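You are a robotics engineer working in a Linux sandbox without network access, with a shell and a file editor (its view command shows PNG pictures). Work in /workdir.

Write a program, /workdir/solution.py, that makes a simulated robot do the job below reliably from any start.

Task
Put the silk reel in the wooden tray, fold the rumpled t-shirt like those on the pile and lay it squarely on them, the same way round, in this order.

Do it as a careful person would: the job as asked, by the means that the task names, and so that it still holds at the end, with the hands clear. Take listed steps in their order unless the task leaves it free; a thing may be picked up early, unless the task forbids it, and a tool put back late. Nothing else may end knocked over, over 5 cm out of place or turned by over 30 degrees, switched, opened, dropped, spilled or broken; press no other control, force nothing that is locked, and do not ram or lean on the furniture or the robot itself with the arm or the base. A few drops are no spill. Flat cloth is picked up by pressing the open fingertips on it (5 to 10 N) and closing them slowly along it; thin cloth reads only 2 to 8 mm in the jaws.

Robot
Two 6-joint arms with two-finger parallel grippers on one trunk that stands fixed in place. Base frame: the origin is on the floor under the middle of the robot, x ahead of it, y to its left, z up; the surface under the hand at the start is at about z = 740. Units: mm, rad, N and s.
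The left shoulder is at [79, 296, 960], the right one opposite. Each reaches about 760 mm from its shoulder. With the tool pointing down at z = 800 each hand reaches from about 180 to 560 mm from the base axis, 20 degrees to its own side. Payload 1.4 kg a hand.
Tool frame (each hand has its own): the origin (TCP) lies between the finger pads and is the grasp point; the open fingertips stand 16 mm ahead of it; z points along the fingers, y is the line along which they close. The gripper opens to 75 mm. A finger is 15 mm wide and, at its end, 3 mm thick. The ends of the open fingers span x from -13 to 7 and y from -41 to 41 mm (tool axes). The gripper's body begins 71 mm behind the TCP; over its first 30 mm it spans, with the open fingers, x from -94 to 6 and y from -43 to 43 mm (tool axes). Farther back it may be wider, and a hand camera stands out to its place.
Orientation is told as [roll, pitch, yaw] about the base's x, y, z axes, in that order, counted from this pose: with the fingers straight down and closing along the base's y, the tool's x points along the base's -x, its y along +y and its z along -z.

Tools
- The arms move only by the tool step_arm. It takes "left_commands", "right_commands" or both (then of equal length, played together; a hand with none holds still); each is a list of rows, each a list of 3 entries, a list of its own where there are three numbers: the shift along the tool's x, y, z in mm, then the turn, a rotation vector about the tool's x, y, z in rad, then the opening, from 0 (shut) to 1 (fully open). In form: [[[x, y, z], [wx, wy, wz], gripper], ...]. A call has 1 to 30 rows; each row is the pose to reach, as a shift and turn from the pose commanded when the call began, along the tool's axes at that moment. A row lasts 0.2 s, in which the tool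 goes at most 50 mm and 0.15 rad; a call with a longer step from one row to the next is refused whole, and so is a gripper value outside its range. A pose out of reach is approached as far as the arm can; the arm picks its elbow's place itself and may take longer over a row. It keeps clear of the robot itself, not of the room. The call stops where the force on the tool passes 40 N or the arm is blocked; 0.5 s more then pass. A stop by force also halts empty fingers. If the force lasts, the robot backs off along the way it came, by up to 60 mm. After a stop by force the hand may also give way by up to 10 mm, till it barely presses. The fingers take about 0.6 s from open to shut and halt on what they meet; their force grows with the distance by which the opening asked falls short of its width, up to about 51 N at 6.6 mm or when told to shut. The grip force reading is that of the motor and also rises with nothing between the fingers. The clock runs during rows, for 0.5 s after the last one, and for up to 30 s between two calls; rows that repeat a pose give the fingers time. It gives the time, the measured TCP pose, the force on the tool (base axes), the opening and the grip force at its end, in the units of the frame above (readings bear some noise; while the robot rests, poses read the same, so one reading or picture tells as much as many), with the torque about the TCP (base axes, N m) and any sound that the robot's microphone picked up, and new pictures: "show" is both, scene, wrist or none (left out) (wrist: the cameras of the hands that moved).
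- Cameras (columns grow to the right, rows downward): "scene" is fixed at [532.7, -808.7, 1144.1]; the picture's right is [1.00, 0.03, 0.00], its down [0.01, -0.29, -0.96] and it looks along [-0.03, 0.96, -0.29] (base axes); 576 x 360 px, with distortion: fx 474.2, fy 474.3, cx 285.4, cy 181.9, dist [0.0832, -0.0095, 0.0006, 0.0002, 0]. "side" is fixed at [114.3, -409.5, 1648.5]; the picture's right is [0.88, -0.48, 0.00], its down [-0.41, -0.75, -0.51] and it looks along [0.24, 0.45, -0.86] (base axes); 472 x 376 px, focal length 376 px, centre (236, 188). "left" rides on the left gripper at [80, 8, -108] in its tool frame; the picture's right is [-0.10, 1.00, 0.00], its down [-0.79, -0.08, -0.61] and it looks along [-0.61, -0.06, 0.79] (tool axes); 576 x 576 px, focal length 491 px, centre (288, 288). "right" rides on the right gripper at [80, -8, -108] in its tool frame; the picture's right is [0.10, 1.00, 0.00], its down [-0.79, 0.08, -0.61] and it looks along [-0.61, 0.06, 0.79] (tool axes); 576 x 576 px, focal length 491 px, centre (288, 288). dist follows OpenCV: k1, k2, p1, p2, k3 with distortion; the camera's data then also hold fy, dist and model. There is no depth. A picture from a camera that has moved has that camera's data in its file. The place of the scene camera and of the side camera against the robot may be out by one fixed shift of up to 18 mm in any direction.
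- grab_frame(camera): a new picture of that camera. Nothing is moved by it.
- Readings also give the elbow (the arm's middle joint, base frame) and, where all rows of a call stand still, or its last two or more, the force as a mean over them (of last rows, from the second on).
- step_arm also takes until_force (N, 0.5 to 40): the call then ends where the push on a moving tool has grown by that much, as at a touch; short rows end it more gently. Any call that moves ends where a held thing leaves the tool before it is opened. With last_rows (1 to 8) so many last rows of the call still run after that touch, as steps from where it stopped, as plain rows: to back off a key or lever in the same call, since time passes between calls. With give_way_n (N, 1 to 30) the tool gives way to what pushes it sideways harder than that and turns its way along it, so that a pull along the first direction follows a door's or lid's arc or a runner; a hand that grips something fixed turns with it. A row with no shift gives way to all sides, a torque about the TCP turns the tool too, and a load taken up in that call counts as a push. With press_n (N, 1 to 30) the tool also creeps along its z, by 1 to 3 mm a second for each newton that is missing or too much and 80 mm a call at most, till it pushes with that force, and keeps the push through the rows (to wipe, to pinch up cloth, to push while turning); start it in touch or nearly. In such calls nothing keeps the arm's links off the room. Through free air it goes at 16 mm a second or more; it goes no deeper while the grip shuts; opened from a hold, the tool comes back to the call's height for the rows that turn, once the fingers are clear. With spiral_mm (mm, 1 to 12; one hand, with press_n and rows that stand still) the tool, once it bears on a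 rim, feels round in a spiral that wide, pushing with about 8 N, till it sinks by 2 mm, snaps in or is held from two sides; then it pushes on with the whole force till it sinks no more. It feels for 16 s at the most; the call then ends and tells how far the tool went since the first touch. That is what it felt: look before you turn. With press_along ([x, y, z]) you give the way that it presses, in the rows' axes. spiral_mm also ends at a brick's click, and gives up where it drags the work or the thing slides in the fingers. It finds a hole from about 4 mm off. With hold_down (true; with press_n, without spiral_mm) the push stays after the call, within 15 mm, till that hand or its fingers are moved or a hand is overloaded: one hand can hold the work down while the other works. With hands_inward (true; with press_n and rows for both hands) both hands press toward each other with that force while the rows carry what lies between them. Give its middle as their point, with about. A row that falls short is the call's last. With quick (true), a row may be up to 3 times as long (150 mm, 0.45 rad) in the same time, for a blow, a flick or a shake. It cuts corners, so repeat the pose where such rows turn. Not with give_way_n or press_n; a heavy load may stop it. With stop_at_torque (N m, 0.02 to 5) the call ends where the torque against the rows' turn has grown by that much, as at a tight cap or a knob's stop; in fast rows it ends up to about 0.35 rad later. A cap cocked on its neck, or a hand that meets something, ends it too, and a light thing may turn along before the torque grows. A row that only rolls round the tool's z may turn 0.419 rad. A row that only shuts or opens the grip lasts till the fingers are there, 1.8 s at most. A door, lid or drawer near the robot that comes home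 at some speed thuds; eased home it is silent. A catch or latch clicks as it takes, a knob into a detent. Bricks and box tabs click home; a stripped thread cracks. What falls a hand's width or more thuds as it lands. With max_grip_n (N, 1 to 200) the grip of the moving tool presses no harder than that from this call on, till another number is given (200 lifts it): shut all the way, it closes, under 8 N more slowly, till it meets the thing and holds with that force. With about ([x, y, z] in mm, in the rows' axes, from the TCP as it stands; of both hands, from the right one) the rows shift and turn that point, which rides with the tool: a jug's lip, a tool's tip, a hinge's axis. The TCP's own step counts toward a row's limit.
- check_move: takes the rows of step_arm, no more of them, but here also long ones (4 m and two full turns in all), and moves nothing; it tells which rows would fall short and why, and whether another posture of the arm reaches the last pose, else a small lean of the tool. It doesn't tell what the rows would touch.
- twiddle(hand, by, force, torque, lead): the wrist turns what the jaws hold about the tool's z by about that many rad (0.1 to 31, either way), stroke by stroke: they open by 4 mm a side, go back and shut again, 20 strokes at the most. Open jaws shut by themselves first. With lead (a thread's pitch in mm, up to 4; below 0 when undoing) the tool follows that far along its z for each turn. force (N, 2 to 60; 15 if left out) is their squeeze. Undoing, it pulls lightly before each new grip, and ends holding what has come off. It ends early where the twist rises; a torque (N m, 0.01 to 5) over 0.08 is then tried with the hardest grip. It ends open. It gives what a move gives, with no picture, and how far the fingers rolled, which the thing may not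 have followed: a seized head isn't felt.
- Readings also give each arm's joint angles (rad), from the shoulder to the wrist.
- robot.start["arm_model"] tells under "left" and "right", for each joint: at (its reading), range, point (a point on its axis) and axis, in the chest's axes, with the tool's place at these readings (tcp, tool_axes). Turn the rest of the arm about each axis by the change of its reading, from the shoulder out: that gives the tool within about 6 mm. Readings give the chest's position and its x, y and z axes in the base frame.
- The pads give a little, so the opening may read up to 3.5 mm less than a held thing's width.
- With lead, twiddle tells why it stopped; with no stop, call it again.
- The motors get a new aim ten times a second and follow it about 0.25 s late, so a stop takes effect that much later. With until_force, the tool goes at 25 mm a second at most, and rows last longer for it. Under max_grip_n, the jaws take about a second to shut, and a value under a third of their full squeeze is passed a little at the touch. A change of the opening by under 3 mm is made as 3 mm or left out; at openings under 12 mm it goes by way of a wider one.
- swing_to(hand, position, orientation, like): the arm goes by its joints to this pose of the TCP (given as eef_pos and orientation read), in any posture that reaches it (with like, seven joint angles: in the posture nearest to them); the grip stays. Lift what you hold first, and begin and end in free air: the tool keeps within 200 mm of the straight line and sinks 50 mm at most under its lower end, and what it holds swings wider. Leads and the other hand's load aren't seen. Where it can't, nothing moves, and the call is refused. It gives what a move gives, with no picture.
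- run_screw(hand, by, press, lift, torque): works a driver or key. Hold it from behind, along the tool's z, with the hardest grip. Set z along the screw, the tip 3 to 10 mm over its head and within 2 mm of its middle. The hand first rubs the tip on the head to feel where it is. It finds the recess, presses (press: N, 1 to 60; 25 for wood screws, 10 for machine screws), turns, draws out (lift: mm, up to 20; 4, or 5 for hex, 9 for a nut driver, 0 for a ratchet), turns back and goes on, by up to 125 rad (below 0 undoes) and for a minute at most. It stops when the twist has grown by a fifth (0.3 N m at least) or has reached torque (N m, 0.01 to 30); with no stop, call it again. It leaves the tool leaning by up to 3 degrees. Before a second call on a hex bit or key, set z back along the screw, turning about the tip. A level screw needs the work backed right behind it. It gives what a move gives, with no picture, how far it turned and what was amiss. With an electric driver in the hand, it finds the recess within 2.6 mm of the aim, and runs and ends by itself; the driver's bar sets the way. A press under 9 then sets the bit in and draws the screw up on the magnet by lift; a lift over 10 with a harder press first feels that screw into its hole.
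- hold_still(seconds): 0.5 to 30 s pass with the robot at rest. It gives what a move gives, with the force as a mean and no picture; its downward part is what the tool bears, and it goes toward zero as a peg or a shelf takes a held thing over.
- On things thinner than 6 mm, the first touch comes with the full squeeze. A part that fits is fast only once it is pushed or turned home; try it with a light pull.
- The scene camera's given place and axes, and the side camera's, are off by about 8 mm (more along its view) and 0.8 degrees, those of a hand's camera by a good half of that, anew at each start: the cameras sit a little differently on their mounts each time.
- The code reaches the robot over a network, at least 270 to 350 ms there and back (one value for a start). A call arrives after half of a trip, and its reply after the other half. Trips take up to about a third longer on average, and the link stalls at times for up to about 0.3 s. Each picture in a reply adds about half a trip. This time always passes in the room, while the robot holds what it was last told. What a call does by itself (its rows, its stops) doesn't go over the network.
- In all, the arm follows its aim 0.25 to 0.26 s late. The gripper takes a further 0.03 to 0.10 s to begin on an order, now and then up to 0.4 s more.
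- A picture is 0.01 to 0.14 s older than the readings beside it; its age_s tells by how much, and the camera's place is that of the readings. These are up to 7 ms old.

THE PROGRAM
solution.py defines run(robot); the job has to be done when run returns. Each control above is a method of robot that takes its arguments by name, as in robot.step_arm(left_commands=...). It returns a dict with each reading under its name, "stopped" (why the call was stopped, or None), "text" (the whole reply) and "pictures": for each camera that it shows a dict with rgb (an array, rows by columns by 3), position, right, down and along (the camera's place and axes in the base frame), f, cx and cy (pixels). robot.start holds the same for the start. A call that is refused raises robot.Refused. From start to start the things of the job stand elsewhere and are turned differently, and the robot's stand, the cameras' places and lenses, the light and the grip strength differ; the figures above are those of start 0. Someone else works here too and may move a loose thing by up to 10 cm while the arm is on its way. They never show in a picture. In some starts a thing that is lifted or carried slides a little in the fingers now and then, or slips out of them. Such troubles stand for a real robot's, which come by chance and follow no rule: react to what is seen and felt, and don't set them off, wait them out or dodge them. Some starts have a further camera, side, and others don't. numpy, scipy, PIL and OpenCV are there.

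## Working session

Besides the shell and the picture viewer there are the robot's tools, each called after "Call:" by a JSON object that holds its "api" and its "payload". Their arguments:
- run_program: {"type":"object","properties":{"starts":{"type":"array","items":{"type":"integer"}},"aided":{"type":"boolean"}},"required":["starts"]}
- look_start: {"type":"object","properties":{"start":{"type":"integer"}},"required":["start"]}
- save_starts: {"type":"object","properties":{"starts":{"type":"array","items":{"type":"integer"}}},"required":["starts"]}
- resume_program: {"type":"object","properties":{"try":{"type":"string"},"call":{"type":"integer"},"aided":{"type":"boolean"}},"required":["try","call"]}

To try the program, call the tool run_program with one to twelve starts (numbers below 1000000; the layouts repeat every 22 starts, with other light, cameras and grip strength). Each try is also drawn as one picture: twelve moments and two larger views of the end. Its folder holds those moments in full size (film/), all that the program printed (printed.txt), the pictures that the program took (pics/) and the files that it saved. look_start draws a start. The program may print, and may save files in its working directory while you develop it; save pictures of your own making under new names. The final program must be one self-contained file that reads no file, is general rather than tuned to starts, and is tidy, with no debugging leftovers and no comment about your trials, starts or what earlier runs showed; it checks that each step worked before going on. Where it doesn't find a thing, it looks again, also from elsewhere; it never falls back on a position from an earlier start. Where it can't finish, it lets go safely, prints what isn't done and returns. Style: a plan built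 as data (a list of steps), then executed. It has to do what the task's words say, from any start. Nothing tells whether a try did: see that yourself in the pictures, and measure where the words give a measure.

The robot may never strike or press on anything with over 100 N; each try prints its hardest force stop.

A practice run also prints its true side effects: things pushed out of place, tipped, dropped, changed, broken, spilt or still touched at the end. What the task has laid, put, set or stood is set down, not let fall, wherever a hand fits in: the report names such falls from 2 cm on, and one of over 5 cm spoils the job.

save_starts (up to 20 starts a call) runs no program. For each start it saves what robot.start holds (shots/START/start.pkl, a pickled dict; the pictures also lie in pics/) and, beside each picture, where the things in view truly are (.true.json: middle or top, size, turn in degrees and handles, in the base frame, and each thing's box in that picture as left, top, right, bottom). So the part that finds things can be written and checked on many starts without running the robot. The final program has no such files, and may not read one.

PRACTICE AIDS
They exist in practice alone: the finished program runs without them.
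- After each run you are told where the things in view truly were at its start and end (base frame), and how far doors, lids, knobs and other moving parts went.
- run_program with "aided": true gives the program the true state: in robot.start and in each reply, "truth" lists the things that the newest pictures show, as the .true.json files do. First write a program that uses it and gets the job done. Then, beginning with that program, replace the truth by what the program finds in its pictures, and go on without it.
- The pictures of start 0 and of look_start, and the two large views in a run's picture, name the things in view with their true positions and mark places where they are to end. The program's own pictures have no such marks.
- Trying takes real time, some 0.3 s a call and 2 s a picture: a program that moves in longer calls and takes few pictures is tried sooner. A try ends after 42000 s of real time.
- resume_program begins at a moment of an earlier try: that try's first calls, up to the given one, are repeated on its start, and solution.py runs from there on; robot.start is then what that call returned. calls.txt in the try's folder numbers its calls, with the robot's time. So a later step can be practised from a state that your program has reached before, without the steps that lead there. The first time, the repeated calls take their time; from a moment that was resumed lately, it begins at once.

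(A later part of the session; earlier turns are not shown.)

```bash
cd /workdir/dev; cat src/40_rig* src/70_reel* 
```

```text
# ---------------------------------------------------------------- moving the arms

ROW_TIME, ROW_SHIFT, ROW_TURN = 0.2, 46.0, 0.135
JOINT_STIFFNESS = np.array([80.0, 80.0, 80.0, 10.0, 10.0, 10.0])        # N m per rad
JOINT_FRICTION = np.array([0.004, 0.013, 0.008, 0.007, 0.006, 0.006])   # by which a joint trails its command, in rad


class Arm:
    """What is known of one arm: its errors, the angles q that it should read, and those that it was told."""

    def __init__(self, hand, q, opening):
        self.hand, self.opening = hand, opening
        self.errors, self.clear, self.side_room = USUAL_ERRORS.copy(), None, SIDE_ROOM
        self.pile, self.held_from = PLATFORM, None
        self.rest_at(q)

    def rest_at(self, q):
        self.q = self.told = q
        tip = self.true_pose(q)
        yaw, tilt = angles_of(tip.R)
        self.goal = Goal(tip.p, q[0] + wrap(yaw - q[0]), tilt, LOOK)

    def true_pose(self, q):
        return forward(self.hand, bent(q, weight_torques(self.hand, q), self.errors))[0]

    def leading(self, path):
        """The commands for a path: they run ahead of it by as much as friction holds the joints back."""
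        lead, commands = np.clip(self.told - self.q, -JOINT_FRICTION, JOINT_FRICTION), []
        for before, q in zip([self.q, *path], path):
            lead = np.clip(lead + 1.5 * (q - before), -JOINT_FRICTION, JOINT_FRICTION)
            commands.append(q + lead)
        return commands

    def pressing(self, force):
        """The command that presses the fingertips straight down where they are."""
        tip, origins, frames = forward(self.hand, self.q)
        torques = load_torques(origins, frames, tip.p, force)
        return self.q + torques / JOINT_STIFFNESS + JOINT_FRICTION * np.tanh(torques / 0.1)

    def rows(self, commands, openings):
        start, poses = forward(self.hand, self.told)[0], forward(self.hand, np.array(commands))[0]
        shifts = (poses.p - poses.R @ TIP - start.p + start.R @ TIP) @ start.R
        return [[shift.tolist(), turn.tolist(), float(opening / OPEN)]
                for shift, turn, opening in zip(shifts, rotvec(start.R.T @ poses.R), openings)]


class Rig:
    """Both arms, moved together along planned paths."""

    def __init__(self, robot):
        self.robot, self.reply = robot, robot.start
        self.arms = {hand: Arm(hand, inverse(hand, self.reading(hand)), OPEN if self.width(hand) > 40 else 0.0)
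                     for hand in HANDS}

    def reading(self, hand):
        R = Rotation.from_euler("xyz", self.reply[hand + "_orientation"]).as_matrix() @ DOWN
        return Pose(np.array(self.reply[hand + "_eef_pos"]) + R @ TIP, R)

    def pose(self, hand):
        """Where the fingertips truly are."""
        return self.arms[hand].true_pose(inverse(hand, self.reading(hand)))

    def width(self, hand):
        return self.reply[hand + "_gripper_width"]

    def views(self):
        pictures = self.reply.get("pictures") or {}
        return [View(self.arms[hand], pictures[hand], self.reading(hand)) for hand in HANDS if hand in pictures]

    def restart(self, hands=HANDS):
        """Sets the commands to where the hands are, so that shifts count from a known pose."""
        for hand in hands:
            pose = self.reading(hand)
            self.arms[hand].rest_at(inverse(hand, pose))
            try:
                self.reply = self.robot.swing_to(hand=hand, position=(pose.p - pose.R @ TIP).tolist(),
                                                 orientation=Rotation.from_matrix(pose.R @ DOWN).as_euler("xyz").tolist())
            except self.robot.Refused:
                continue

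    def play(self, commands, openings=None, **options):
        """Runs one call, with a row for each command. Raises Stopped if it is cut short."""
        for hand, track in commands.items():
            arm = self.arms[hand]
            widths = (openings or {}).get(hand, [arm.opening] * len(track))
            options[hand + "_commands"] = arm.rows(track, widths)
            arm.told, arm.opening = track[-1], widths[-1]
        self.reply = self.robot.step_arm(**options)
        stopped = self.reply["stopped"] or next((key for key in self.reply if "out of reach" in key), None)
        if stopped:
            self.restart(commands)
            raise Stopped(stopped)

    def in_rows(self, path, speed):
        """The commands of both arms for a path, at steps that fit into a row."""
        knots, needs = {}, []
        for index, (hand, arm) in enumerate(self.arms.items()):
            coarse = [arm.told, *arm.leading(path[:, index])]
            knots[hand] = resampled(coarse, np.arange(len(coarse)), np.linspace(0, len(path), 8 * len(path) + 1))
            tips = forward(hand, knots[hand])[0]
            needs += [np.linalg.norm(np.diff(tips.p - tips.R @ TIP, axis=0), axis=1) / min(speed * ROW_TIME, ROW_SHIFT),
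                      np.linalg.norm(rotvec(tips.R[:-1].swapaxes(1, 2) @ tips.R[1:]), axis=1) / ROW_TURN]
        times = np.r_[0, np.cumsum(np.max(needs, axis=0) + 1e-4)]
        rows = np.linspace(0, times[-1], int(times[-1]) + 2)[1:]
        return {hand: resampled(knots[hand], times, rows) for hand in HANDS}

    def in_reach(self, commands):
        count = len(commands["left"])
        picked = np.unique(np.linspace(0, count - 1, min(count, 30)).round().astype(int))
        rows = {hand + "_commands": arm.rows(commands[hand][picked], [arm.opening] * 30) for hand, arm in self.arms.items()}
        return "fall short" not in self.robot.check_move(**rows)["text"]

    def plan(self, stations, way, speed):
        """The knots, path and commands of the first way on which the arms keep well apart, else of the best one."""
        detours, best, widest = [()], None, -np.inf
        if way is ROAM:
            parked = {hand: viewpoint(hand, *PARKING) for hand in stations[0]}
            detours += [(parked,)] + [(parked, {hand: goal}) for hand, goal in stations[0].items() if len(parked) > 1]
        for margin, detour in product((0, 12, 28), detours):
            knots = knots_through(self.arms, (*detour, *stations), way)
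            path = smooth_path(self.arms, knots, margin)
            commands = self.in_rows(path, speed)
            gap = ball_gaps(*(ball_centres(hand, commands[hand]) for hand in HANDS), RADII, RADII).min()
            if gap > widest + 3 and self.in_reach(commands):
                best, widest = (knots, path, commands), gap
            if widest > 15:
                break
        if not best:
            raise Trouble("the arms find no way")
        return best

    def move(self, *stations, speed=200, way=None, rest=0, show="none", jaws=None):
        """Takes the hands through the stations, each a goal for one hand or both; the jaws may open on the way."""
        knots, path, commands = self.plan(stations, way, speed)
        count = len(commands["left"])
        rows = np.minimum(np.arange(count + rest), count - 1)
        parts = np.array_split(rows, -(-len(rows) // 30))
        widths = {hand: np.linspace(arm.opening, jaws or arm.opening, count) for hand, arm in self.arms.items()}
        for part in parts:
            self.play({hand: commands[hand][part] for hand in HANDS}, {hand: widths[hand][part] for hand in HANDS},
                      show=show if part is parts[-1] else "none")
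        for index, (hand, arm) in enumerate(self.arms.items()):
            arm.q, arm.goal = path[-1, index], knots[hand][-1]

    def set_jaws(self, hands, openings):
        """Steps the jaws through the openings while the hands stand still."""
        with suppress(Stopped):
            self.play({hand: [self.arms[hand].told] * len(openings) for hand in hands}, {hand: openings for hand in hands})

    def look(self, station):
        """Takes the hands to the station, through free air, and returns what their cameras show."""
        self.move(station, speed=230, way=ROAM, rest=1, show="wrist")
        return {view.arm.hand: view for view in self.views()}

    def backed_off(self, station, distance):
        """The station with each hand drawn back along its fingers."""
        whole = {hand: station.get(hand, arm.goal) for hand, arm in self.arms.items()}
        axes = {hand: self.arms[hand].true_pose(q).R[:, 2] for hand, q in zip(HANDS, postures(self.arms, [whole])[0][0])}
        return {hand: goal._replace(p=goal.p - distance * axes[hand], slack=(*goal.slack[:3], 0.1, goal.slack[4]),
                                    tilt=np.arctan2(axes[hand][:2] @ direction(goal.yaw), -axes[hand][2]))
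                for hand, goal in station.items()}

    def goals(self, hands=HANDS):
        return {hand: self.arms[hand].goal for hand in hands}

    def open_with_next_move(self, hands=HANDS, opening=OPEN):
        for hand in hands:
            self.arms[hand].opening = opening



def check_hold(rig, hands=HANDS, least=0.6):
    for hand in hands:
        if rig.width(hand) < least:
            raise Trouble(f"the {hand} hand is empty")


def let_go_safely(rig):
    """Takes what the hands hold back to where it lay, opens them there and lifts them clear."""
    shut = {hand: arm.held_from for hand, arm in rig.arms.items() if arm.opening == 0 and arm.held_from}
    loaded = {hand: goal for hand, goal in shut.items() if rig.width(hand) > 0.6}
    empty = {hand: arm.goal for hand, arm in rig.arms.items() if hand not in loaded and arm.goal.p[2] < TABLE_Z + 90}

    def lay_back():
        rig.move(lifted(loaded, 60), lifted(loaded, 15), speed=120, way=CARRY)
        rig.move(loaded, speed=40)

    def open_jaws(hands):
        for hand in hands:
            rig.set_jaws([hand], [min(rig.width(hand) + 20, OPEN)])

    for hands, action in ((empty, lambda: open_jaws(empty)), (empty, lambda: rig.move(lifted(empty, 90, CARRY))),
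                          (loaded, lay_back), (loaded, lambda: open_jaws(loaded)),
                          (loaded, lambda: rig.move(lifted(rig.goals(loaded), 90, CARRY)))):
        try:
            if hands:
                action()
        except (Trouble, rig.robot.Refused) as trouble:
            print("While letting go:", trouble)
    rig.open_with_next_move()


# ---------------------------------------------------------------- the reel

EASY_REACH, GRASP_HEIGHT, CARRY_HEIGHT = 650.0, 24.0, 100.0
FIRM = (0.5, 0.5, 0.1, 0.03, 0.02)


def see_reel(job):
    job.reel = locate(job.rig, "silk reel", find_reel, job.reel, REEL_LENGTH / 2, ASLANT)


def see_tray(job, look=STEEPLY, hand=None):
    job.tray = locate(job.rig, "tray", find_tray, job.tray, TRAY_HEIGHT, look, hand)


def sees_reel_and_tray(job):
    see_tray(job)
    see_reel(job)
    return True


def reel_is_in_tray(job):
    see_reel(job)
    see_tray(job)
    return bool(np.all(abs(job.tray.frame.of(job.reel.frame.origin)) < TRAY_SIZE / 2 - REEL_RADIUS))


def halfway_place(job):
    """A bare place that both hands reach."""
    places = np.mgrid[400:721:10, -250:251:10].reshape(2, -1).T.astype(float)
    farthest = np.max([np.linalg.norm(places - shoulder(hand)[:2], axis=1) for hand in HANDS], axis=0)
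    room = read_map(clearance(job.room.taken() | ~solid(job.room.seen, 10)), places)
    return places[np.argmin(crowding(room, 55, 10) + crowding(-farthest, -560, 60))]


def reel_hold(hand, place, floor, yaw, tilt):
    """The goal at which the pads lie beside a reel that rests at the place."""
    return Goal(at_height(place, floor + GRASP_HEIGHT) + TIP[2] * attitude(yaw, tilt)[:, 2], yaw, tilt, FIRM)


def best_hold(rig, hand, reel, target):
    """The yaws at the reel and at the target, and the one tilt for both, that suit the arm best."""
    start = reel.frame.origin
    yaw = facing(hand, start, reel.frame.angle + np.pi / 2) if reel.lying else azimuth(hand, start)
    choices = [(yaw, azimuth(hand, target) + turn, tilt) for turn in (0, -0.6, 0.6, -1.2, 1.2)
               for tilt in (0.3, 0.45, 0.6, 0.75)]
    costs = [postures(rig.arms, [alone(hand, reel_hold(hand, place, 0, choice[end], choice[2])) for choice in choices])[1]
             for end, place in enumerate((start, target))]
    return choices[np.argmin(sum(costs) + [abs(choice[1] - azimuth(hand, target)) for choice in choices])]


def take_reel(job, hand, floor, yaw, tilt):
    rig, place = job.rig, job.reel.frame.origin
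    above = rig.backed_off({hand: reel_hold(hand, place, floor, yaw, tilt)}, 120)[hand]
    seen = find_reel([rig.look(alone(hand, above))[hand]])
    if not seen or norm(seen.frame.origin - place) > 24:
        raise Trouble("the reel is no longer where it was")
    hold = {hand: reel_hold(hand, (place + seen.frame.origin) / 2, floor, yaw, tilt)}
    rig.move(rig.backed_off(hold, 60), hold, speed=100, rest=1)
    rig.arms[hand].held_from = hold[hand]
    rig.set_jaws([hand], [50.0, 42.0, 0.0])
    rig.move(lifted(hold, CARRY_HEIGHT), speed=120)
    check_hold(rig, [hand], REEL_RADIUS)


def is_over_tray(job, view):
    """Whether the view shows no bare table where the tray should be."""
    inside = np.mgrid[-1:1:15j, -1:1:15j].reshape(2, -1).T * (TRAY_SIZE / 2 - 8)
    points = at_height(job.tray.frame.placed(inside), TRAY_HEIGHT / 2)
    return view.read(view.colours.table & (view.clear() > 0), points).mean() < 0.04


def carry_reel(job):
    """Takes the reel toward the tray; where no hand reaches both, to a place from which the other hand can.

    Returns whether it went all the way."""
    rig, start, tray = job.rig, job.reel.frame.origin, job.tray.frame.origin
    hand = min(HANDS, key=lambda hand: max(reach(hand, start), reach(hand, tray)))
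    direct = reach(hand, tray) < EASY_REACH and reach(hand, start) < EASY_REACH + 70
    direct = direct or nearer_hand(start) == nearer_hand(tray) or reach(nearer_hand(tray), start) < EASY_REACH + 40
    hand, target = (hand, tray) if direct else (nearer_hand(start), halfway_place(job))
    yaw, end_yaw, tilt = best_hold(rig, hand, job.reel, target)
    lower = (REEL_LENGTH / 2 - REEL_RADIUS) * job.reel.lying
    take_reel(job, hand, -lower, yaw, tilt)
    for _ in range(4):
        hold = {hand: reel_hold(hand, target, TRAY_FLOOR * direct - lower - 1, end_yaw, tilt)}
        view = rig.look(lifted(hold, CARRY_HEIGHT))[hand]
        check_hold(rig, [hand], REEL_RADIUS)
        if not direct or is_over_tray(job, view):
            break
        see_tray(job, PAST_A_LOAD, hand)
        target = job.tray.frame.origin
    else:
        raise Trouble("the hand does not get over the tray")
    job.reel = job.reel._replace(frame=Frame(target, end_yaw))
    rig.move(lifted(hold, 15), speed=120)
    rig.arms[hand].held_from = hold[hand]
    rig.move(hold, speed=40, rest=1)
    rig.set_jaws([hand], [42.0, 50.0])
    rig.move(rig.backed_off(hold, 60), lifted(rig.backed_off(hold, 60), 50), speed=120)
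    rig.open_with_next_move()
    return direct


def put_reel_in_tray(job):
    if not carry_reel(job):
        see_reel(job)
        carry_reel(job)
```

```bash
cd /workdir/dev; cat src/80_cloth*; cat harness.py
```

```text
# ---------------------------------------------------------------- handling cloth
# A spot is a goal for a pinch, measured from a place on the cloth's edge where "out" points away from the cloth.

Spot = namedtuple("Spot", "goal edge out opening")
HOVER = (4, 4, 0.2, 0.12, 0.06)


def spot(edge, out, inset, opening, yaw):
    return Spot(Goal(at_height(edge - inset * out, 0), yaw, 0.1, LEVEL), edge, out, opening)


def edge_shift(view, spot, level):
    """How much farther out than expected the view shows the spot's edge."""
    steps = np.arange(-30, 31.0)
    band = Frame(spot.edge, heading(spot.out)).placed(np.stack(np.meshgrid(steps, np.arange(-4, 5.0)), axis=-1))
    cloth, table = (view.read(layer, at_height(band, level)).mean(axis=0) for layer in (view.colours.cloth, view.colours.table))
    agreement = np.cumsum(cloth - table)
    best = agreement.argmax()
    if agreement[best] < 4 or agreement[best] - agreement[-1] < 2:
        raise Trouble("the edge of the shirt is not where it was")
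    return steps[best] + 0.5


def press_and_close(rig, station, force, level):
    """Presses the open fingertips on the cloth and closes them along it; takes that up again if a layer slips."""
    rig.move(lifted(station, 2 * level + 6), speed=150)
    arms = {hand: rig.arms[hand] for hand in station}
    for _ in range(3):
        try:
            rig.move(station, speed=100)
            rig.play({hand: [arm.told + share * (arm.pressing(force) - arm.told) for share in (0.2, 0.4, 0.6, 0.8, 1, 1)]
                      for hand, arm in arms.items()})
            steps = max(int(max(arm.opening for arm in arms.values()) - 7) // 8, 0)
            return rig.play({hand: [arm.told] * (steps + 1) for hand, arm in arms.items()},
                            {hand: [*np.linspace(arm.opening, min(arm.opening, 14), steps + 1)[1:], 0.0]
                             for hand, arm in arms.items()})
        except Stopped as stop:
            if "left the tool" not in str(stop):
                raise
            for hand, arm in arms.items():
                arm.opening = rig.width(hand) * (rig.width(hand) > 12)


def pinch(rig, spots, force, level, least=1.5):
    """Pinches up cloth that lies about level mm high; a hand that misses tries again with a wider bite.

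    Returns the spots as they were taken."""
    taken, waiting = {}, list(spots)
    for wider, wanted in ((0, least), (6, 0.85 * least), (12, 0.7 * least)):
        for hand in waiting:
            rig.open_with_next_move([hand], min(spots[hand].opening + wider, OPEN))
        edges = {hand: spots[hand].goal._replace(p=at_height((spots[hand].edge + spots[hand].goal.p[:2]) / 2, level)) for hand in waiting}
        views = rig.look(shifted(rig.backed_off(edges, 85), 0, HOVER))
        for hand in waiting:
            goal, _, out, opening = spots[hand]
            shift = (edge_shift(views[hand], spots[hand], level) - wider / 2) * out
            taken[hand] = spots[hand]._replace(goal=goal._replace(p=goal.p + [*shift, 0]), opening=opening + wider)
            rig.arms[hand].held_from = lifted({hand: taken[hand].goal}, level + 8)[hand]
        station = {hand: taken[hand].goal for hand in waiting}
        try:
            press_and_close(rig, station, force, level)
            rig.move(lifted(station, 10), speed=60)
        except Stopped:
            rig.move(lifted(station, 10), speed=60)
        waiting = [hand for hand in station if not wanted <= rig.width(hand) < 20]
        if not waiting:
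            return taken
        rig.set_jaws(waiting, [24.0])
        rig.move(lifted(rig.goals(waiting), 30))
    raise Trouble("the fingers get no hold of the shirt")


def let_go(rig, opening, sweep=np.zeros(2), apart=np.zeros(2)):
    """Opens both hands a little, strokes the pinched ridge flat along the sweep, and draws them up."""
    rig.set_jaws(HANDS, [opening])
    swept = {hand: goal._replace(p=goal.p + [*(sweep + SIDE[hand] * apart), 2], slack=CARRY) for hand, goal in rig.goals().items()}
    rig.move(swept, lifted(swept, 25), lifted(swept, 80), speed=120)
    rig.open_with_next_move()


def see_shirt(job, frame, targets, level):
    """Looks at pairs of places of a frame, then at whatever part of the shirt was not in view; notes its outline."""
    rig, views = job.rig, []
    for pair in targets:
        views += rig.look({hand: watching(hand, frame.at(*place), level) for hand, place in zip(HANDS, pair)}).values()
    beside_pile = clearance(painted(job.pile.frame.placed(FOLDED))) > 22
    for _ in range(3):
        seen = TableMap(views, level)
        found = outlines(solid(seen.cloth & beside_pile, 4), 15000)
        if not found:
            views += gaze(rig, SURVEY)
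            continue
        job.shirt = found[0]
        cut = job.shirt[read_map(clearance(solid(~seen.seen, 6)), job.shirt) < 5]
        if len(cut) < 12:
            return
        place = cut[len(cut) // 2]
        views.append(rig.look(alone(nearer_hand(place), watching(nearer_hand(place), place, level)))[nearer_hand(place)])
    if not found:
        raise Trouble("the shirt is not to be seen")


def span_at(points, a, axis=0):
    """The least and the greatest of the other coordinate where an outline crosses a line."""
    other = points[abs(points[:, axis] - a) < 6, 1 - axis]
    if not len(other):
        raise Trouble("the shirt has lost its shape")
    return other.min(), other.max()

# ---- development harness
import os, re, time, pickle, sys, json, traceback
np.set_printoptions(precision=1, suppress=True, linewidth=200)
RUN = os.path.basename(os.getcwd())
_m = re.search(r'start(\d+)', RUN)
START = int(_m.group(1)) if _m else 0
_log = open('log.txt', 'a')
TAP = None
def log(*a):
    print(*a, file=_log, flush=True)
def short(x): return str(np.round(x).astype(int).tolist()).replace(' ', '')
class Tap:
    def __init__(s, robot):
        global TAP; TAP = s
        s.r = robot; s.start = robot.start; s.Refused = robot.Refused; s.n = 0; s.truth = robot.start.get('truth'); s.f = open('rec.pkl', 'wb')
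        s.keep('start', {}, robot.start)
    def keep(s, name, k, r):
        c = dict(r); c.pop('text', None)
        c['pictures'] = {n: {**p, 'rgb': cv2.imencode('.png', p['rgb'], [cv2.IMWRITE_PNG_COMPRESSION, 1])[1]} for n, p in (r.get('pictures') or {}).items()}
        pickle.dump((name, k, c), s.f); s.f.flush()
    def __getattr__(s, name):
        def call(**k):
            t = time.time(); r = getattr(s.r, name)(**k); s.n += 1
            s.keep(name, k, r)
            if name == 'check_move':
                if 'every row' not in r['text']: log(s.n, 'CHECK', r['text'][:200])
                return r
            if r.get('truth'): s.truth = r['truth']
            extra = {a: b for a, b in r.items() if not a.startswith(('left_', 'right_', 'chest', 'taken')) and 'allow a turn' not in a and a not in ('t', 'text', 'truth', 'pictures', 'stopped', 'arm_model', 'stops so far')}
            log('#' * (not (r.get('stopped') or extra)) + str(s.n), name, 'real %.0f' % (time.time() - t), 't', r.get('t'), 'w', r.get('left_gripper_width'), r.get('right_gripper_width'), r.get('stopped') or '', extra or '')
            return r
        return call
    def thing(s, name):
        return [t for t in s.truth or [] if t['name'].startswith(name) and 'centre' in t]
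    def snap(s, label, cams=('scene',)):
        for c in cams:
            if c not in s.start['pictures']: c = 'scene'
            cv2.imwrite('s_%03d_%s.jpg' % (s.n, label), s.grab_frame(camera=c)['pictures'][c]['rgb'][..., ::-1])
def upright(views, F, a0, a1, u0, u1, h, k=1.0):
    A_, U = np.meshgrid(np.arange(a1, a0, -1 / k), np.arange(u1, u0, -1 / k), indexing='ij'); P = at_height(F.placed(np.dstack([A_, U])), h)
    acc, W = 0, 1e-20
    for v in views:
        px = v.project(P).astype('f4'); d = np.linalg.norm(P - v.camera.p, axis=2)
        w = cv2.remap(cv2.distanceTransform(v.clear(), cv2.DIST_L2, 3).clip(0, 25) / 25, px, None, 1) * ((v.camera.p[2] - P[..., 2]) / d) ** 8 * (300 / d) ** 2
        w = w ** 4; acc = acc + cv2.remap(v.rgb, px, None, 1) * w[..., None]; W = W + w
    return np.ascontiguousarray((acc / W[..., None]).astype('u1')[..., ::-1])
def truth_in(F):
    T = TAP.thing('rumpled')
    return '' if not T else 'sides %s top %d TRUE %s' % (short(np.linalg.norm(np.array(T[0]['corners'])[:, :2] - np.roll(T[0]['corners'], 1, 0)[:, :2], axis=1)), T[0]['top_z'] - 740, short(F.of(T[0]['own_corners'] + [T[0]['neck']])))
def wrapped(name, after=None, before=None):
    f = globals()[name]
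    def g(*a, **k):
        if before: before(*a, **k)
        r = f(*a, **k)
        if after: after(r, *a, **k)
        return r
    g.__name__ = name; globals()[name] = g
LAST = {}
_TM = TableMap.__init__
def _tm(s, views, h=2.0): LAST['views'] = list(views); _TM(s, views, h)
TableMap.__init__ = _tm
STAGE = ['']
def _seen(r, job, frame, targets, level):
    size = (-260, 260, -280, 150) if level < 6 else (-260, 260, -140, 140) if level < 10 else (-160, 160, -140, 140)
    if level == 3: size = (-260, 260, -280, 280)
    cv2.imwrite('o_%03d_%s.jpg' % (TAP.n, {3: 's', 4: 'a', 8: 'b', 14: 'c'}.get(level, 'x')), upright(LAST['views'], frame, *size, level + 4))
    L = frame.of(job.shirt); lo, hi = L[:, 0].min(), L[:, 0].max()
    log('  seen', len(LAST['views']), 'area %.0f a %.0f..%.0f' % (area(job.shirt) / 1000, lo, hi), *[short(span_at(L, a)) for a in np.linspace(lo + 25, hi - 50, 4)], truth_in(frame))
wrapped('see_shirt', _seen)
def _edge(r, view, s, level):
    LAST.setdefault('edges', []).append('%s%+.0f' % (view.arm.hand[0], r))
def _edge0(view, s, level):
    im = view.rgb[..., ::-1].copy()
    for side in (-1, 1): cv2.drawMarker(im, tuple(int(v) for v in view.project(at_height(s.goal.p[:2] + side * view.arm.opening / 2 * direction(s.goal.yaw + np.pi / 2), level))), (255, 0, 0), 0, 8, 1)
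    cv2.imwrite('p_%03d_%s%s.jpg' % (TAP.n, STAGE[0], view.arm.hand[0]), im[:288, 144:432])
wrapped('edge_shift', _edge, _edge0)
def where(rig, hands=HANDS):
    return ' '.join('%s off%s ang%s w%.1f' % (h[0], short(rig.pose(h).p + rig.pose(h).R @ rig.arms[h].goal.point - rig.arms[h].goal.p), short(np.degrees([*angles_of(rig.pose(h).R), np.arcsin(rig.pose(h).R[2, 1])])), rig.width(h)) for h in sorted(hands))
wrapped('press_and_close', lambda r, rig, station, *a: log('  pinch', *LAST.pop('edges', []), where(rig, station)))
SNAPS = set()
def _hold(rig, hands=HANDS, *a):
    log('  hold', where(rig, hands))
    if STAGE[0] in SNAPS: TAP.snap(STAGE[0] + 'hold')
wrapped('check_hold', None, _hold)
def _go(rig, *a):
    if STAGE[0] in 'A': log('  down', where(rig))
wrapped('let_go', None, _go)
wrapped('place_for_strip', lambda r, job: log('  place %.0f' % np.degrees(r[0].angle), short(r[0].origin), 'hem to %.0f' % r[0].of(r[1])[0]))
wrapped('locate', lambda r, rig, name, *a, **k: log('  ', name, short(r.frame.origin), '%.0f' % np.degrees(wrap(r.frame.angle)), 'lying' * r.lying, 'true', *[short(t['centre']) for t in TAP.thing({'silk reel': 'silk', 'tray': 'wooden', 'pile': 'folded'}[name])[:1]]))
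wrapped('best_hold', lambda r, rig, hand, reel, target: log('  carry', hand, 'to', short(target), short(np.degrees(r))))
wrapped('fit_strip', lambda r, job, *a: log('  fit %.0f' % np.degrees(r[0].angle - job.strip.angle), short(job.strip.of(r[0].origin)), 'miss %.1f' % r[1]))
_smooth = smooth_path
def smooth_path(arms, knots, margin=0.0):
    q = _smooth(arms, knots, margin); d = np.abs(np.diff(np.concatenate([[[arms[h].q for h in HANDS]], q]), axis=0))
    if d.max() > 0.9: log('   JUMP %.2f' % d.max(), [int(i) for i in np.unravel_index(d.argmax(), d.shape)], len(q))
    return q
def pack(x): return ('F', x.origin, x.angle) if isinstance(x, Frame) else ('S', pack(x.frame), x.sure, x.lying) if isinstance(x, Sight) else ('M', vars(x)) if isinstance(x, TableMap) else x
def unpack(x):
    if not isinstance(x, tuple): return x
    if x[0] == 'M': m = TableMap.__new__(TableMap); vars(m).update(x[1]); return m
    return Frame(*x[1:]) if x[0] == 'F' else Sight(unpack(x[1]), *x[2:])
def keep(job, label):
    pickle.dump(({h: (a.errors, a.clear) for h, a in job.rig.arms.items()}, {k: pack(v) for k, v in vars(job).items() if k not in ('rig', 'views')}), open('state_%s.pkl' % label, 'wb')); log('#STATE', label, TAP.n)
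    pickle.dump({h: (a.errors, a.clear) for h, a in job.rig.arms.items()}, open('cal.pkl', 'wb'))
def restore(job, src, label):
    arms, state = pickle.load(open('/workdir/runs/%s/state_%s.pkl' % (src, label), 'rb'))
    for h, a in job.rig.arms.items(): a.errors, a.clear = arms[h]
    vars(job).update({k: unpack(v) for k, v in state.items()}); job.rig.restart()
    old = job.others; sh, re_ = job.shirt, job.reel
    if old is None: job.shirt, job.reel = job.first_outline, Sight(Frame(job.first_reel, 0), True)
    job.matches = 99; knows_the_table(job); job.shirt, job.reel = sh, re_
    if old is not None: job.others = old
    if job.landing is None and job.strip: job.landing = job.strip.at(-10, 0)
def final_look(job):
    F = job.pile.frame; views = inspect(job.rig, 'right', F.at(10, 0), 70)
    views.append(job.rig.look(alone('right', watching('right', F.origin, 60, 0, Look(210, 0.25, 0.6, 0.48))))['right'])
    im = upright(views[:2], F, -160, 160, -140, 140, 70)
    cv2.polylines(im, [np.int32([140, 160] - FOLDED[:, ::-1])], True, (255, 0, 0), 1)
    cv2.imwrite('o_999_end.jpg', im); cv2.imwrite('w_999_end.jpg', views[2].rgb[..., ::-1]); TAP.snap('end')
    P = TAP.thing('folded'); T = TAP.thing('rumpled')
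    if P and T:
        G = Frame(json.load(open('/workdir/dev/layouts.json'))[str(START % 22)]['folded']['centre'], 0)
        log('  end', truth_in(G), 'box', short(G.of(T[0]['corners'])), 'pile', short(G.of(P[0]['centre'])))
wrapped('overhang', lambda r, job: log('  overhang', short(r)))
wrapped('knows_the_table', lambda r, job: log('  matches', job.matches, 'room', *['%.0f' % a.side_room for a in job.rig.arms.values()], r))
def print(*a, file=None, **k):
    import builtins
    builtins.print(*a, file=file, **k) if file else log('  SAYS', *a)

CLOSE = set()
_play = Rig.play
def _play2(rig, commands, openings=None, **k):
    closing = openings and any(w[-1] == 0 for w in openings.values()) and STAGE[0] in CLOSE
    def shot(tag):
        for h in commands: cv2.imwrite('q_%03d_%s%s%s.jpg' % (TAP.n, STAGE[0], h[0], tag), TAP.grab_frame(camera=h)['pictures'][h]['rgb'][80:320, 168:408, ::-1])
    if closing: shot('0')
    _play(rig, commands, openings, **k)
    if closing: shot('1')
Rig.play = _play2
```

```bash
cd /workdir/runs; ls -d 085*; sed -n 1,200p 085_start47/log.txt | cut -c1-260 | sed -n 1,90p
```

```text
085_start185
085_start44
085_start45
085_start46
085_start47
085_start55
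085_start57
085_start61
085_start65
085_start66
085_start68
085_start84
D.update(length=152, end=20, apart=28)
S t 0.0
#1 swing_to real 1 t 1.0 w 75.0 75.0  
#2 swing_to real 0 t 2.0 w 75.0 75.0  
#4 step_arm real 2 t 4.3 w 75.0 75.0  
#6 step_arm real 2 t 6.6 w 75.0 75.0  
#8 step_arm real 2 t 9.9 w 75.0 75.0  
#10 step_arm real 2 t 12.8 w 75.0 75.0  
#12 step_arm real 3 t 16.7 w 75.0 75.0  
#14 step_arm real 2 t 19.4 w 75.0 75.0  
#16 step_arm real 2 t 22.1 w 75.0 75.0  
#18 step_arm real 2 t 24.4 w 75.0 75.0  
  matches 1001 room 596 692 True
#STATE S 18
R t 24.4
#20 step_arm real 3 t 33.8 w 75.0 75.0  
#22 step_arm real 2 t 36.9 w 75.0 75.0  
   tray [271,356] 143  true [260,352,750]
#24 step_arm real 2 t 40.8 w 75.0 75.0  
#26 step_arm real 2 t 43.6 w 75.0 75.0  
   silk reel [557,-183] 0  true [546,-187,761]
  carry right to [400,-190] [13,18,17]
#28 step_arm real 1 t 46.3 w 75.0 75.0  
#30 step_arm real 2 t 49.3 w 75.0 75.0  
#31 step_arm real 3 t 51.6 w 75.0 31.2  
#33 step_arm real 2 t 53.9 w 75.0 31.2  
  hold r off[-1,0,-3] ang[13,17,0] w31.2
#35 step_arm real 3 t 56.0 w 75.0 31.2  
  hold r off[0,-1,-1] ang[18,17,0] w31.2
#37 step_arm real 2 t 58.2 w 75.0 31.2  
#39 step_arm real 1 t 59.9 w 75.0 31.2  
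#40 step_arm real 1 t 61.3 w 75.0 50.2  
#42 step_arm real 1 t 63.6 w 75.0 50.2  
#44 step_arm real 2 t 65.6 w 75.0 75.0  
#46 step_arm real 2 t 68.5 w 75.0 75.0  
   silk reel [400,-191] 0  true [388,-193,761]
  carry left to [271,356] [-55,84,34]
#48 step_arm real 2 t 73.0 w 75.0 75.0  
#50 step_arm real 1 t 76.0 w 75.0 75.0  
#51 step_arm real 2 t 78.5 w 30.9 75.0  
#53 step_arm real 2 t 80.6 w 30.9 75.0  
  hold l off[-1,2,-7] ang[-55,34,0] w30.9
#55 step_arm real 6 t 85.8 w 30.9 75.0  
  hold l off[0,-2,1] ang[84,34,0] w30.9
#57 step_arm real 2 t 88.0 w 30.9 75.0  
59 step_arm real 2 t 89.8 w 30.9 75.0 stopped in row 3 (left hand): the force on the tool passed its limit at 40 N (the readings are from after the stop); the commanded pose is now the measured one {'stopped in row 3 (left hand)': 'the force on the tool passed
#60 swing_to real 1 t 90.8 w 30.9 75.0  
#61 swing_to real 1 t 91.7 w 30.9 75.0  
  SAYS Could not put the silk reel in the tray: stopped in row 3 (left hand): the force on the tool passed its limit at 40 N (the readings are from after the stop); the commanded pose is now the measured one.
#63 step_arm real 2 t 93.8 w 30.9 75.0  
#65 step_arm real 1 t 95.3 w 30.9 75.0  
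#66 step_arm real 1 t 96.5 w 50.9 75.0  
#68 step_arm real 1 t 98.2 w 50.9 75.0  
#70 step_arm real 2 t 101.4 w 74.9 75.0  
#72 step_arm real 2 t 104.5 w 74.9 75.0  
   tray [271,356] 143  true [260,352,750]
#74 step_arm real 3 t 110.1 w 74.9 75.0  
#76 step_arm real 2 t 113.0 w 74.9 75.0  
   silk reel [273,352] 0  true [255,351,766]
  carry left to [271,356] [14,84,17]
#78 step_arm real 2 t 116.2 w 74.9 75.0  
#80 step_arm real 1 t 119.6 w 74.9 75.0  
#81 step_arm real 2 t 121.8 w 31.4 75.0  
#83 step_arm real 2 t 124.1 w 31.4 75.0  
  hold l off[-1,0,1] ang[16,16,0] w31.4
#85 step_arm real 4 t 127.2 w 31.4 75.0  
  hold l off[-2,-1,-2] ang[82,17,1] w31.4
#87 step_arm real 1 t 129.6 w 31.4 75.0  
#89 step_arm real 1 t 131.2 w 31.2 75.0  
#90 step_arm real 1 t 132.6 w 50.2 75.0  
#92 step_arm real 1 t 134.8 w 50.2 75.0  
#94 step_arm real 3 t 140.1 w 75.0 75.0  
#96 step_arm real 2 t 143.0 w 75.0 75.0  
   silk reel [275,351] 0  true [255,351,766]
#98 step_arm real 2 t 146.8 w 75.0 75.0  
#100 step_arm real 2 t 149.8 w 75.0 75.0  
   tray [271,356] 143  true [260,352,750]
#102 step_arm real 3 t 154.4 w 75.0 75.0  
#104 step_arm real 2 t 156.9 w 75.0 75.0  
  seen 4 area 99 a -178..182 [-112,98] [-118,170] [-184,196] [-148,124] sides [225,367,290,321] top 54 TRUE [[-129,135],[-186,-114],[95,-206],[-19,217],[154,53]]
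#STATE R 104
A t 156.9
  place -125 [560,70] hem to 5
#107 step_arm real 3 t 169.9 w 31.6 43.0  
#109 step_arm real 3 t 172.0 w 31.6 43.0  
#111 step_arm real 9 t 173.2 w 31.6 43.0  
#112 step_arm real 29 t 175.2 w 31.6 43.0  
#113 step_arm real 126 t 182.6 w 4.7 3.3  
  pinch l-4 r-4 l off[0,-1,2] ang[-4,-1,0] w4.7 r off[2,5,3] ang[14,27,1] w3.3
#115 step_arm real 40 t 185.3 w 4.6 3.2  
```

```bash
cd /workdir/runs; for s in 46 84 65 66; do echo == $s; grep -v '^#' 085_start$s/log.txt | sed -n '/^D t/,$p' | cut -c1-260; done; nproc; free -g
```

```text
== 46
D t 266.7
   pile [328,-276] 1  true [338,-267,771]
161 step_arm real 90 t 289.6 w 14.0 13.2 stopped in row 6 (left hand): the held thing left the tool; the commanded pose is now the measured one {'stopped in row 6 (left hand)': 'the held thing left the tool; the commanded pose is now the measured one'}
  pinch l-0 r-2 l off[15,-9,1] ang[60,-17,-4] w4.8 r off[-9,12,2] ang[59,29,3] w8.4
  SAYS Could not lay it on the pile: the edge of the shirt is not where it was.
184 CHECK left hand would fall short: row 8, 9 (row 8: the arm would meet the other arm; short by 12.0 mm and 0.07 rad; another posture of the arm reaches the last pose)
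right hand would fall short: row 8, 9 (r
185 CHECK left hand would fall short: row 15 (row 15: the arm would meet the other arm; short by 18.0 mm and 0.087 rad; another posture of the arm reaches the last pose)
right hand would fall short: row 15 (row
  seen 4 area 39 a -114..109 [-65,113] [-66,121] [-68,126] [-62,126] sides [171,201,174,206] top 42 TRUE [[-93,1],[-56,60],[-50,-19],[-19,39],[-116,24]]
  fit 4 [106,36] miss 3.1
   pile [328,-276] 1  true [338,-267,771]
  pinch l-0 r-4 l off[16,-4,-1] ang[69,-19,-4] w6.8 r off[-11,8,2] ang[63,38,3] w8.8
  pinch l-22 l off[16,-4,-2] ang[69,-20,-4] w8.8
  hold l off[-1,1,-12] ang[33,75,-26] w8.0 r off[-8,5,-2] ang[55,43,19] w8.0
  hold l off[-3,0,1] ang[-3,29,-23] w8.0 r off[-2,0,-1] ang[-10,18,16] w8.0
  overhang [1,12]
  end sides [169,175,187,190] top 92 TRUE [[81,18],[25,-37],[38,32],[12,-15],[93,-11]] box [[87,87],[-88,86],[-102,-100],[87,-82]] pile [0,0]
== 84
D t 279.4
   pile [380,-420] 1  true [388,-417,771]
  pinch l-4 r-4 l off[12,-6,0] ang[64,-20,-3] w6.2 r off[-11,8,3] ang[56,31,3] w7.0
  SAYS Could not lay it on the pile: the edge of the shirt is not where it was.
  seen 4 area 37 a -117..110 [-61,115] [-62,120] [-60,126] [-60,134] sides [175,182,191,186] top 54 TRUE [[-79,17],[-84,68],[-32,-2],[-30,49],[-110,42]]
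  fit 4 [104,38] miss 3.3
   pile [380,-419] 2  true [388,-417,771]
  pinch l-2 r-4 l off[12,-2,-1] ang[77,-21,-3] w6.7 r off[-13,7,3] ang[66,39,4] w8.1
  hold l off[0,0,-6] ang[62,9,-27] w6.4 r off[-4,2,-6] ang[55,37,9] w7.8
  hold l off[-5,-1,-2] ang[-5,60,-56] w6.2 r off[-2,4,-1] ang[-4,25,1] w7.6
  overhang [2,11]
  end sides [182,169,195,191] top 101 TRUE [[73,20],[53,-46],[-4,18],[24,-13],[81,8]] box [[70,101],[-99,92],[-103,-103],[87,-80]] pile [0,1]
== 65
D t 273.2
   pile [379,-475] 0  true [388,-467,771]
152 step_arm real 74 t 297.4 w 13.3 12.0 stopped in row 6 (right hand): the held thing left the tool; the commanded pose is now the measured one {'stopped in row 6 (right hand)': 'the held thing left the tool; the commanded pose is now the measured one'}
  pinch l+6 r-2 l off[15,-11,2] ang[55,-17,-4] w5.9 r off[-5,14,4] ang[41,21,2] w8.5
  pinch l-12 l off[18,-9,3] ang[59,-20,-5] w8.3
   JUMP 1.20 [4, 0, 4] 8
  hold l off[0,-3,-5] ang[33,64,-24] w7.6 r off[-6,3,-1] ang[44,31,20] w7.3
179 CHECK left hand would fall short: row 11, 12 (row 11: the arm would meet the robot's body; short by 4.0 mm and 0.07 rad; another posture of the arm reaches the last pose)
  hold l off[-24,19,3] ang[-22,78,-72] w6.9 r off[-3,11,-4] ang[-5,24,2] w6.9
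  overhang [9,33]
  SAYS Did not manage to lay it on the pile.
  SAYS Could not lay it on the pile: the shirt is not to be seen.
  SAYS Could not lay it on the pile: the shirt is not to be seen.
  end sides [189,172,184,200] top 89 TRUE [[55,62],[54,-4],[4,50],[15,11],[77,38]] box [[55,125],[-114,95],[-113,-89],[85,-62]] pile [0,0]
  FAILED
== 66
D t 266.4
   pile [335,-268] 1  true [338,-267,771]
  pinch l-4 r+2 l off[17,-7,0] ang[59,-11,-4] w8.4 r off[-11,7,0] ang[57,34,2] w8.2
  hold l off[0,-4,-2] ang[52,47,-25] w8.0 r off[-9,7,0] ang[52,43,25] w8.0
  hold l off[-2,-4,2] ang[-4,28,-16] w7.8 r off[1,4,0] ang[-6,22,6] w7.8
  overhang [-1,14]
  end sides [186,182,192,170] top 107 TRUE [[78,36],[46,-42],[43,26],[-64,54],[89,9]] box [[77,84],[-105,85],[-92,-107],[78,-102]] pile [0,0]
2
               total        used        free      shared  buff/cache   available
Mem:               3           0           3           0           0           3
Swap:              0           0           0
```

```bash
cd /workdir/runs; for s in 57 44 55 61 45 47 185 68; do echo == $s; grep -v '^#' 085_start$s/log.txt | sed -n '/^D t/,$p' | grep -v 'step_arm' | cut -c1-200; done; echo; for r in 08[34]_start*; do s=${r#*start}; if [ $((s%22)) = 13 -o $((s%22)) = 21 ]; then echo == $r;  grep -v '^#' $r/log.txt | sed -n '/^D t/,$p' | grep -v 'step_arm' | cut -c1-200; fi; done
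```

```text
== 57
D t 229.6
   pile [379,-467] 0  true [388,-467,771]
  pinch l-2 r-2 l off[13,-9,0] ang[57,-20,-4] w8.0 r off[-10,17,-1] ang[33,23,3] w9.6
  hold l off[4,-5,1] ang[46,12,-18] w7.6 r off[-7,5,-2] ang[37,29,19] w9.3
  hold l off[-27,7,-3] ang[3,70,-77] w6.8 r off[-4,22,-4] ang[-4,22,4] w9.0
  overhang [6,11]
  end sides [195,176,195,187] top 93 TRUE [[66,28],[60,-33],[17,34],[20,-16],[91,9]] box [[70,103],[-106,90],[-104,-105],[83,-92]] pile [0,0]
== 44
D t 298.2
   pile [336,-268] 1  true [338,-267,771]
  pinch l-2 r+0 l off[18,-8,3] ang[58,-16,-4] w8.3 r off[-8,14,4] ang[48,27,2] w10.8
   JUMP 1.01 [3, 0, 4] 8
   JUMP 1.11 [3, 0, 4] 8
   JUMP 0.96 [3, 0, 4] 8
  hold l off[1,-3,-5] ang[37,63,-13] w7.9 r off[-12,4,-2] ang[55,37,19] w10.1
  hold l off[-4,-6,2] ang[-4,27,-17] w7.6 r off[0,6,0] ang[-7,22,8] w9.7
  overhang [3,12]
  end sides [190,179,185,189] top 93 TRUE [[81,-1],[53,-45],[20,31],[30,-23],[91,-10]] box [[80,89],[-99,81],[-106,-104],[83,-101]] pile [0,0]
== 55
D t 240.8
   pile [337,-223] 1  true [338,-217,771]
  pinch l-2 r-4 l off[19,-8,2] ang[65,-18,-5] w8.9 r off[-13,11,3] ang[60,39,3] w9.2
  hold l off[3,-4,-2] ang[56,18,-27] w8.5 r off[-10,10,0] ang[53,36,17] w8.9
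  hold l off[-5,-7,2] ang[-4,30,-24] w8.1 r off[0,6,0] ang[-8,19,17] w8.5
  overhang [-6,15]
  end sides [156,192,187,181] top 94 TRUE [[79,8],[33,-28],[41,18],[15,-28],[100,2]] box [[103,84],[-89,87],[-96,-100],[83,-71]] pile [0,0]
== 61
D t 275.4
   pile [387,-373] 2  true [388,-367,771]
   JUMP 0.96 [1, 0, 4] 3
  pinch l-4 r-0 l off[20,-9,3] ang[62,-19,-5] w7.8 r off[-16,15,1] ang[59,28,4] w9.1
  hold l off[6,-5,-1] ang[44,50,-34] w7.3 r off[-18,14,2] ang[59,46,19] w8.8
  hold l off[-10,-6,-1] ang[-5,48,-37] w7.0 r off[-1,13,-1] ang[-3,24,2] w8.6
  overhang [8,16]
  end sides [186,181,188,201] top 92 TRUE [[53,-2],[51,-42],[24,36],[8,14],[93,10]] box [[73,97],[-107,81],[-109,-107],[91,-88]] pile [0,0]
== 45
D t 262.2
   pile [349,-215] 4  true [338,-217,771]
  pinch l-0 r+4 l off[14,-7,1] ang[56,-5,-3] w7.1 r off[-7,12,4] ang[51,35,2] w7.1
  hold l off[2,-3,1] ang[54,20,-16] w6.8 r off[-5,6,-2] ang[54,37,9] w7.1
  hold l off[-6,-12,5] ang[-2,26,-14] w6.8 r off[1,7,-1] ang[-4,22,9] w6.8
  overhang [7,14]
  end sides [188,196,187,193] top 87 TRUE [[77,43],[9,-36],[31,29],[16,-13],[99,8]] box [[91,95],[-105,91],[-114,-96],[79,-93]] pile [0,0]
== 47
D t 309.0
   pile [352,-365] 2  true [338,-367,771]
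  pinch l-2 r+6 l off[19,-9,3] ang[57,-8,-5] w8.4 r off[-8,10,6] ang[57,35,3] w9.1
  hold l off[4,-4,-2] ang[54,14,-18] w8.0 r off[-5,5,-2] ang[54,33,6] w9.0
  hold l off[-9,-5,2] ang[-4,43,-31] w7.4 r off[-2,7,-3] ang[-3,24,2] w8.2
  overhang [5,15]
  end sides [192,190,199,208] top 83 TRUE [[75,50],[52,-49],[37,36],[20,-12],[97,16]] box [[87,101],[-103,95],[-107,-104],[101,-90]] pile [0,0]
== 185
D t 248.5
   pile [342,-416] 3  true [338,-417,771]
  pinch l-0 r+2 l off[14,-11,3] ang[47,-9,-4] w7.8 r off[-9,10,2] ang[47,24,2] w7.8
  hold l off[3,-7,0] ang[44,34,-18] w7.4 r off[-6,6,-1] ang[44,30,15] w7.8
  hold l off[-11,-7,5] ang[-4,50,-46] w7.0 r off[-2,9,-3] ang[-2,23,2] w7.4
  overhang [4,15]
  end sides [187,181,187,205] top 84 TRUE [[77,24],[50,-45],[16,28],[24,-7],[98,6]] box [[85,94],[-96,89],[-112,-97],[93,-93]] pile [0,0]
== 68
D t 277.1
   pile [328,-279] 1  true [338,-267,771]
  pinch l-4 r-2 l off[17,-8,4] ang[62,-18,-5] w8.4 r off[-11,9,1] ang[56,27,3] w7.8
   JUMP 1.21 [0, 0, 4] 8
  hold l off[2,-4,-6] ang[41,57,-18] w8.1 r off[-11,8,0] ang[51,30,8] w7.5
  hold l off[-5,-3,2] ang[-2,28,-17] w7.8 r off[0,5,0] ang[-8,21,8] w7.2
  overhang [0,11]
  end sides [177,192,184,194] top 91 TRUE [[77,23],[24,-37],[42,31],[22,-24],[99,6]] box [[91,95],[-100,81],[-101,-103],[92,-82]] pile [0,0]

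== 083_start13
D t 246.6
   pile [380,-466] 2  true [388,-467,771]
  pinch l-4 r+0 l off[13,-7,0] ang[58,-15,-4] w6.3 r off[-8,9,0] ang[42,28,2] w7.5
  hold l off[1,-2,-3] ang[46,14,-18] w5.8 r off[-3,4,-4] ang[43,31,11] w7.2
  down l off[-17,5,4] ang[19,60,-78] w5.8 r off[-6,12,-4] ang[4,24,1] w6.9
  end sides [154,205,190,194] top 94 TRUE [[25,-7],[36,-42],[-44,8],[-12,54],[96,10]] box [[81,89],[-123,65],[-78,-120],[107,-63]] pile [0,0]
== 084_start35
D t 234.7
   pile [380,-466] 4  true [388,-467,771]
  pinch l-2 r-2 l off[16,-8,-2] ang[66,-20,-5] w8.6 r off[-12,14,-1] ang[39,26,4] w8.6
  hold l off[2,-3,0] ang[50,13,-21] w8.2 r off[-4,5,-3] ang[42,33,15] w8.6
141 CHECK left hand would fall short: row 16, 17 (row 16: the arm would meet the other arm; short by 17.0 mm and 0.087 rad; no clear posture reaches the last pose from here)
right hand would fall short: row 17 
144 CHECK left hand would fall short: row 10, 11, 12, 13, 14 (row 10: the arm would meet the robot's body; short by 7.0 mm and 0.175 rad; another posture of the arm reaches the last pose)
  hold l off[-32,14,5] ang[25,44,-78] w7.3 r off[-5,26,-5] ang[3,23,5] w8.2
  down l off[-32,14,5] ang[25,44,-78] w7.3 r off[-5,26,-5] ang[3,23,5] w8.2
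  overhang [11,24]
  end sides [149,193,197,205] top 91 TRUE [[41,55],[53,-18],[10,51],[9,9],[95,29]] box [[65,96],[-126,72],[-77,-119],[114,-45]] pile [0,0]
== 084_start43
D t 264.2
   pile [374,-478] -0  true [388,-467,771]
  pinch l+4 r-4 l off[19,-8,4] ang[64,-17,-5] w8.4 r off[-7,17,5] ang[53,38,2] w8.7
162 CHECK left hand would fall short: row 18 (row 18: the arm would meet the other arm; short by 3.0 mm and 0.035 rad; no clear posture reaches the last pose from here; it does with the tool turned by
  hold l off[4,-6,-6] ang[33,72,-27] w7.8 r off[-16,7,0] ang[58,50,26] w8.4
168 CHECK left hand would fall short: row 7, 8, 9, 10, 11, 12, 13 (row 7: the arm would meet the robot's body; short by 10.0 mm and 0.122 rad; another posture of the arm reaches the last pose)
169 CHECK left hand would fall short: row 8, 9, 10, 11, 12, 13, 14 (row 8: the arm would meet the robot's body; short by 7.0 mm and 0.175 rad; another posture of the arm reaches the last pose)
   JUMP 2.46 [9, 0, 5] 10
  hold l off[-34,27,14] ang[-112,77,69] w7.1 r off[-18,37,-4] ang[-4,15,7] w7.8
  down l off[-34,27,14] ang[-112,77,69] w7.1 r off[-18,37,-4] ang[-4,15,7] w7.8
   JUMP 2.70 [0, 0, 5] 4
  overhang [5,34]
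  SAYS Did not manage to lay it on the pile.
  SAYS Could not lay it on the pile: the shirt is not to be seen.
  SAYS Could not lay it on the pile: the shirt is not to be seen.
  end sides [182,181,194,173] top 87 TRUE [[68,20],[56,-16],[28,60],[24,6],[86,26]] box [[-74,119],[-109,-59],[85,-69],[107,103]] pile [0,0]
  FAILED
```

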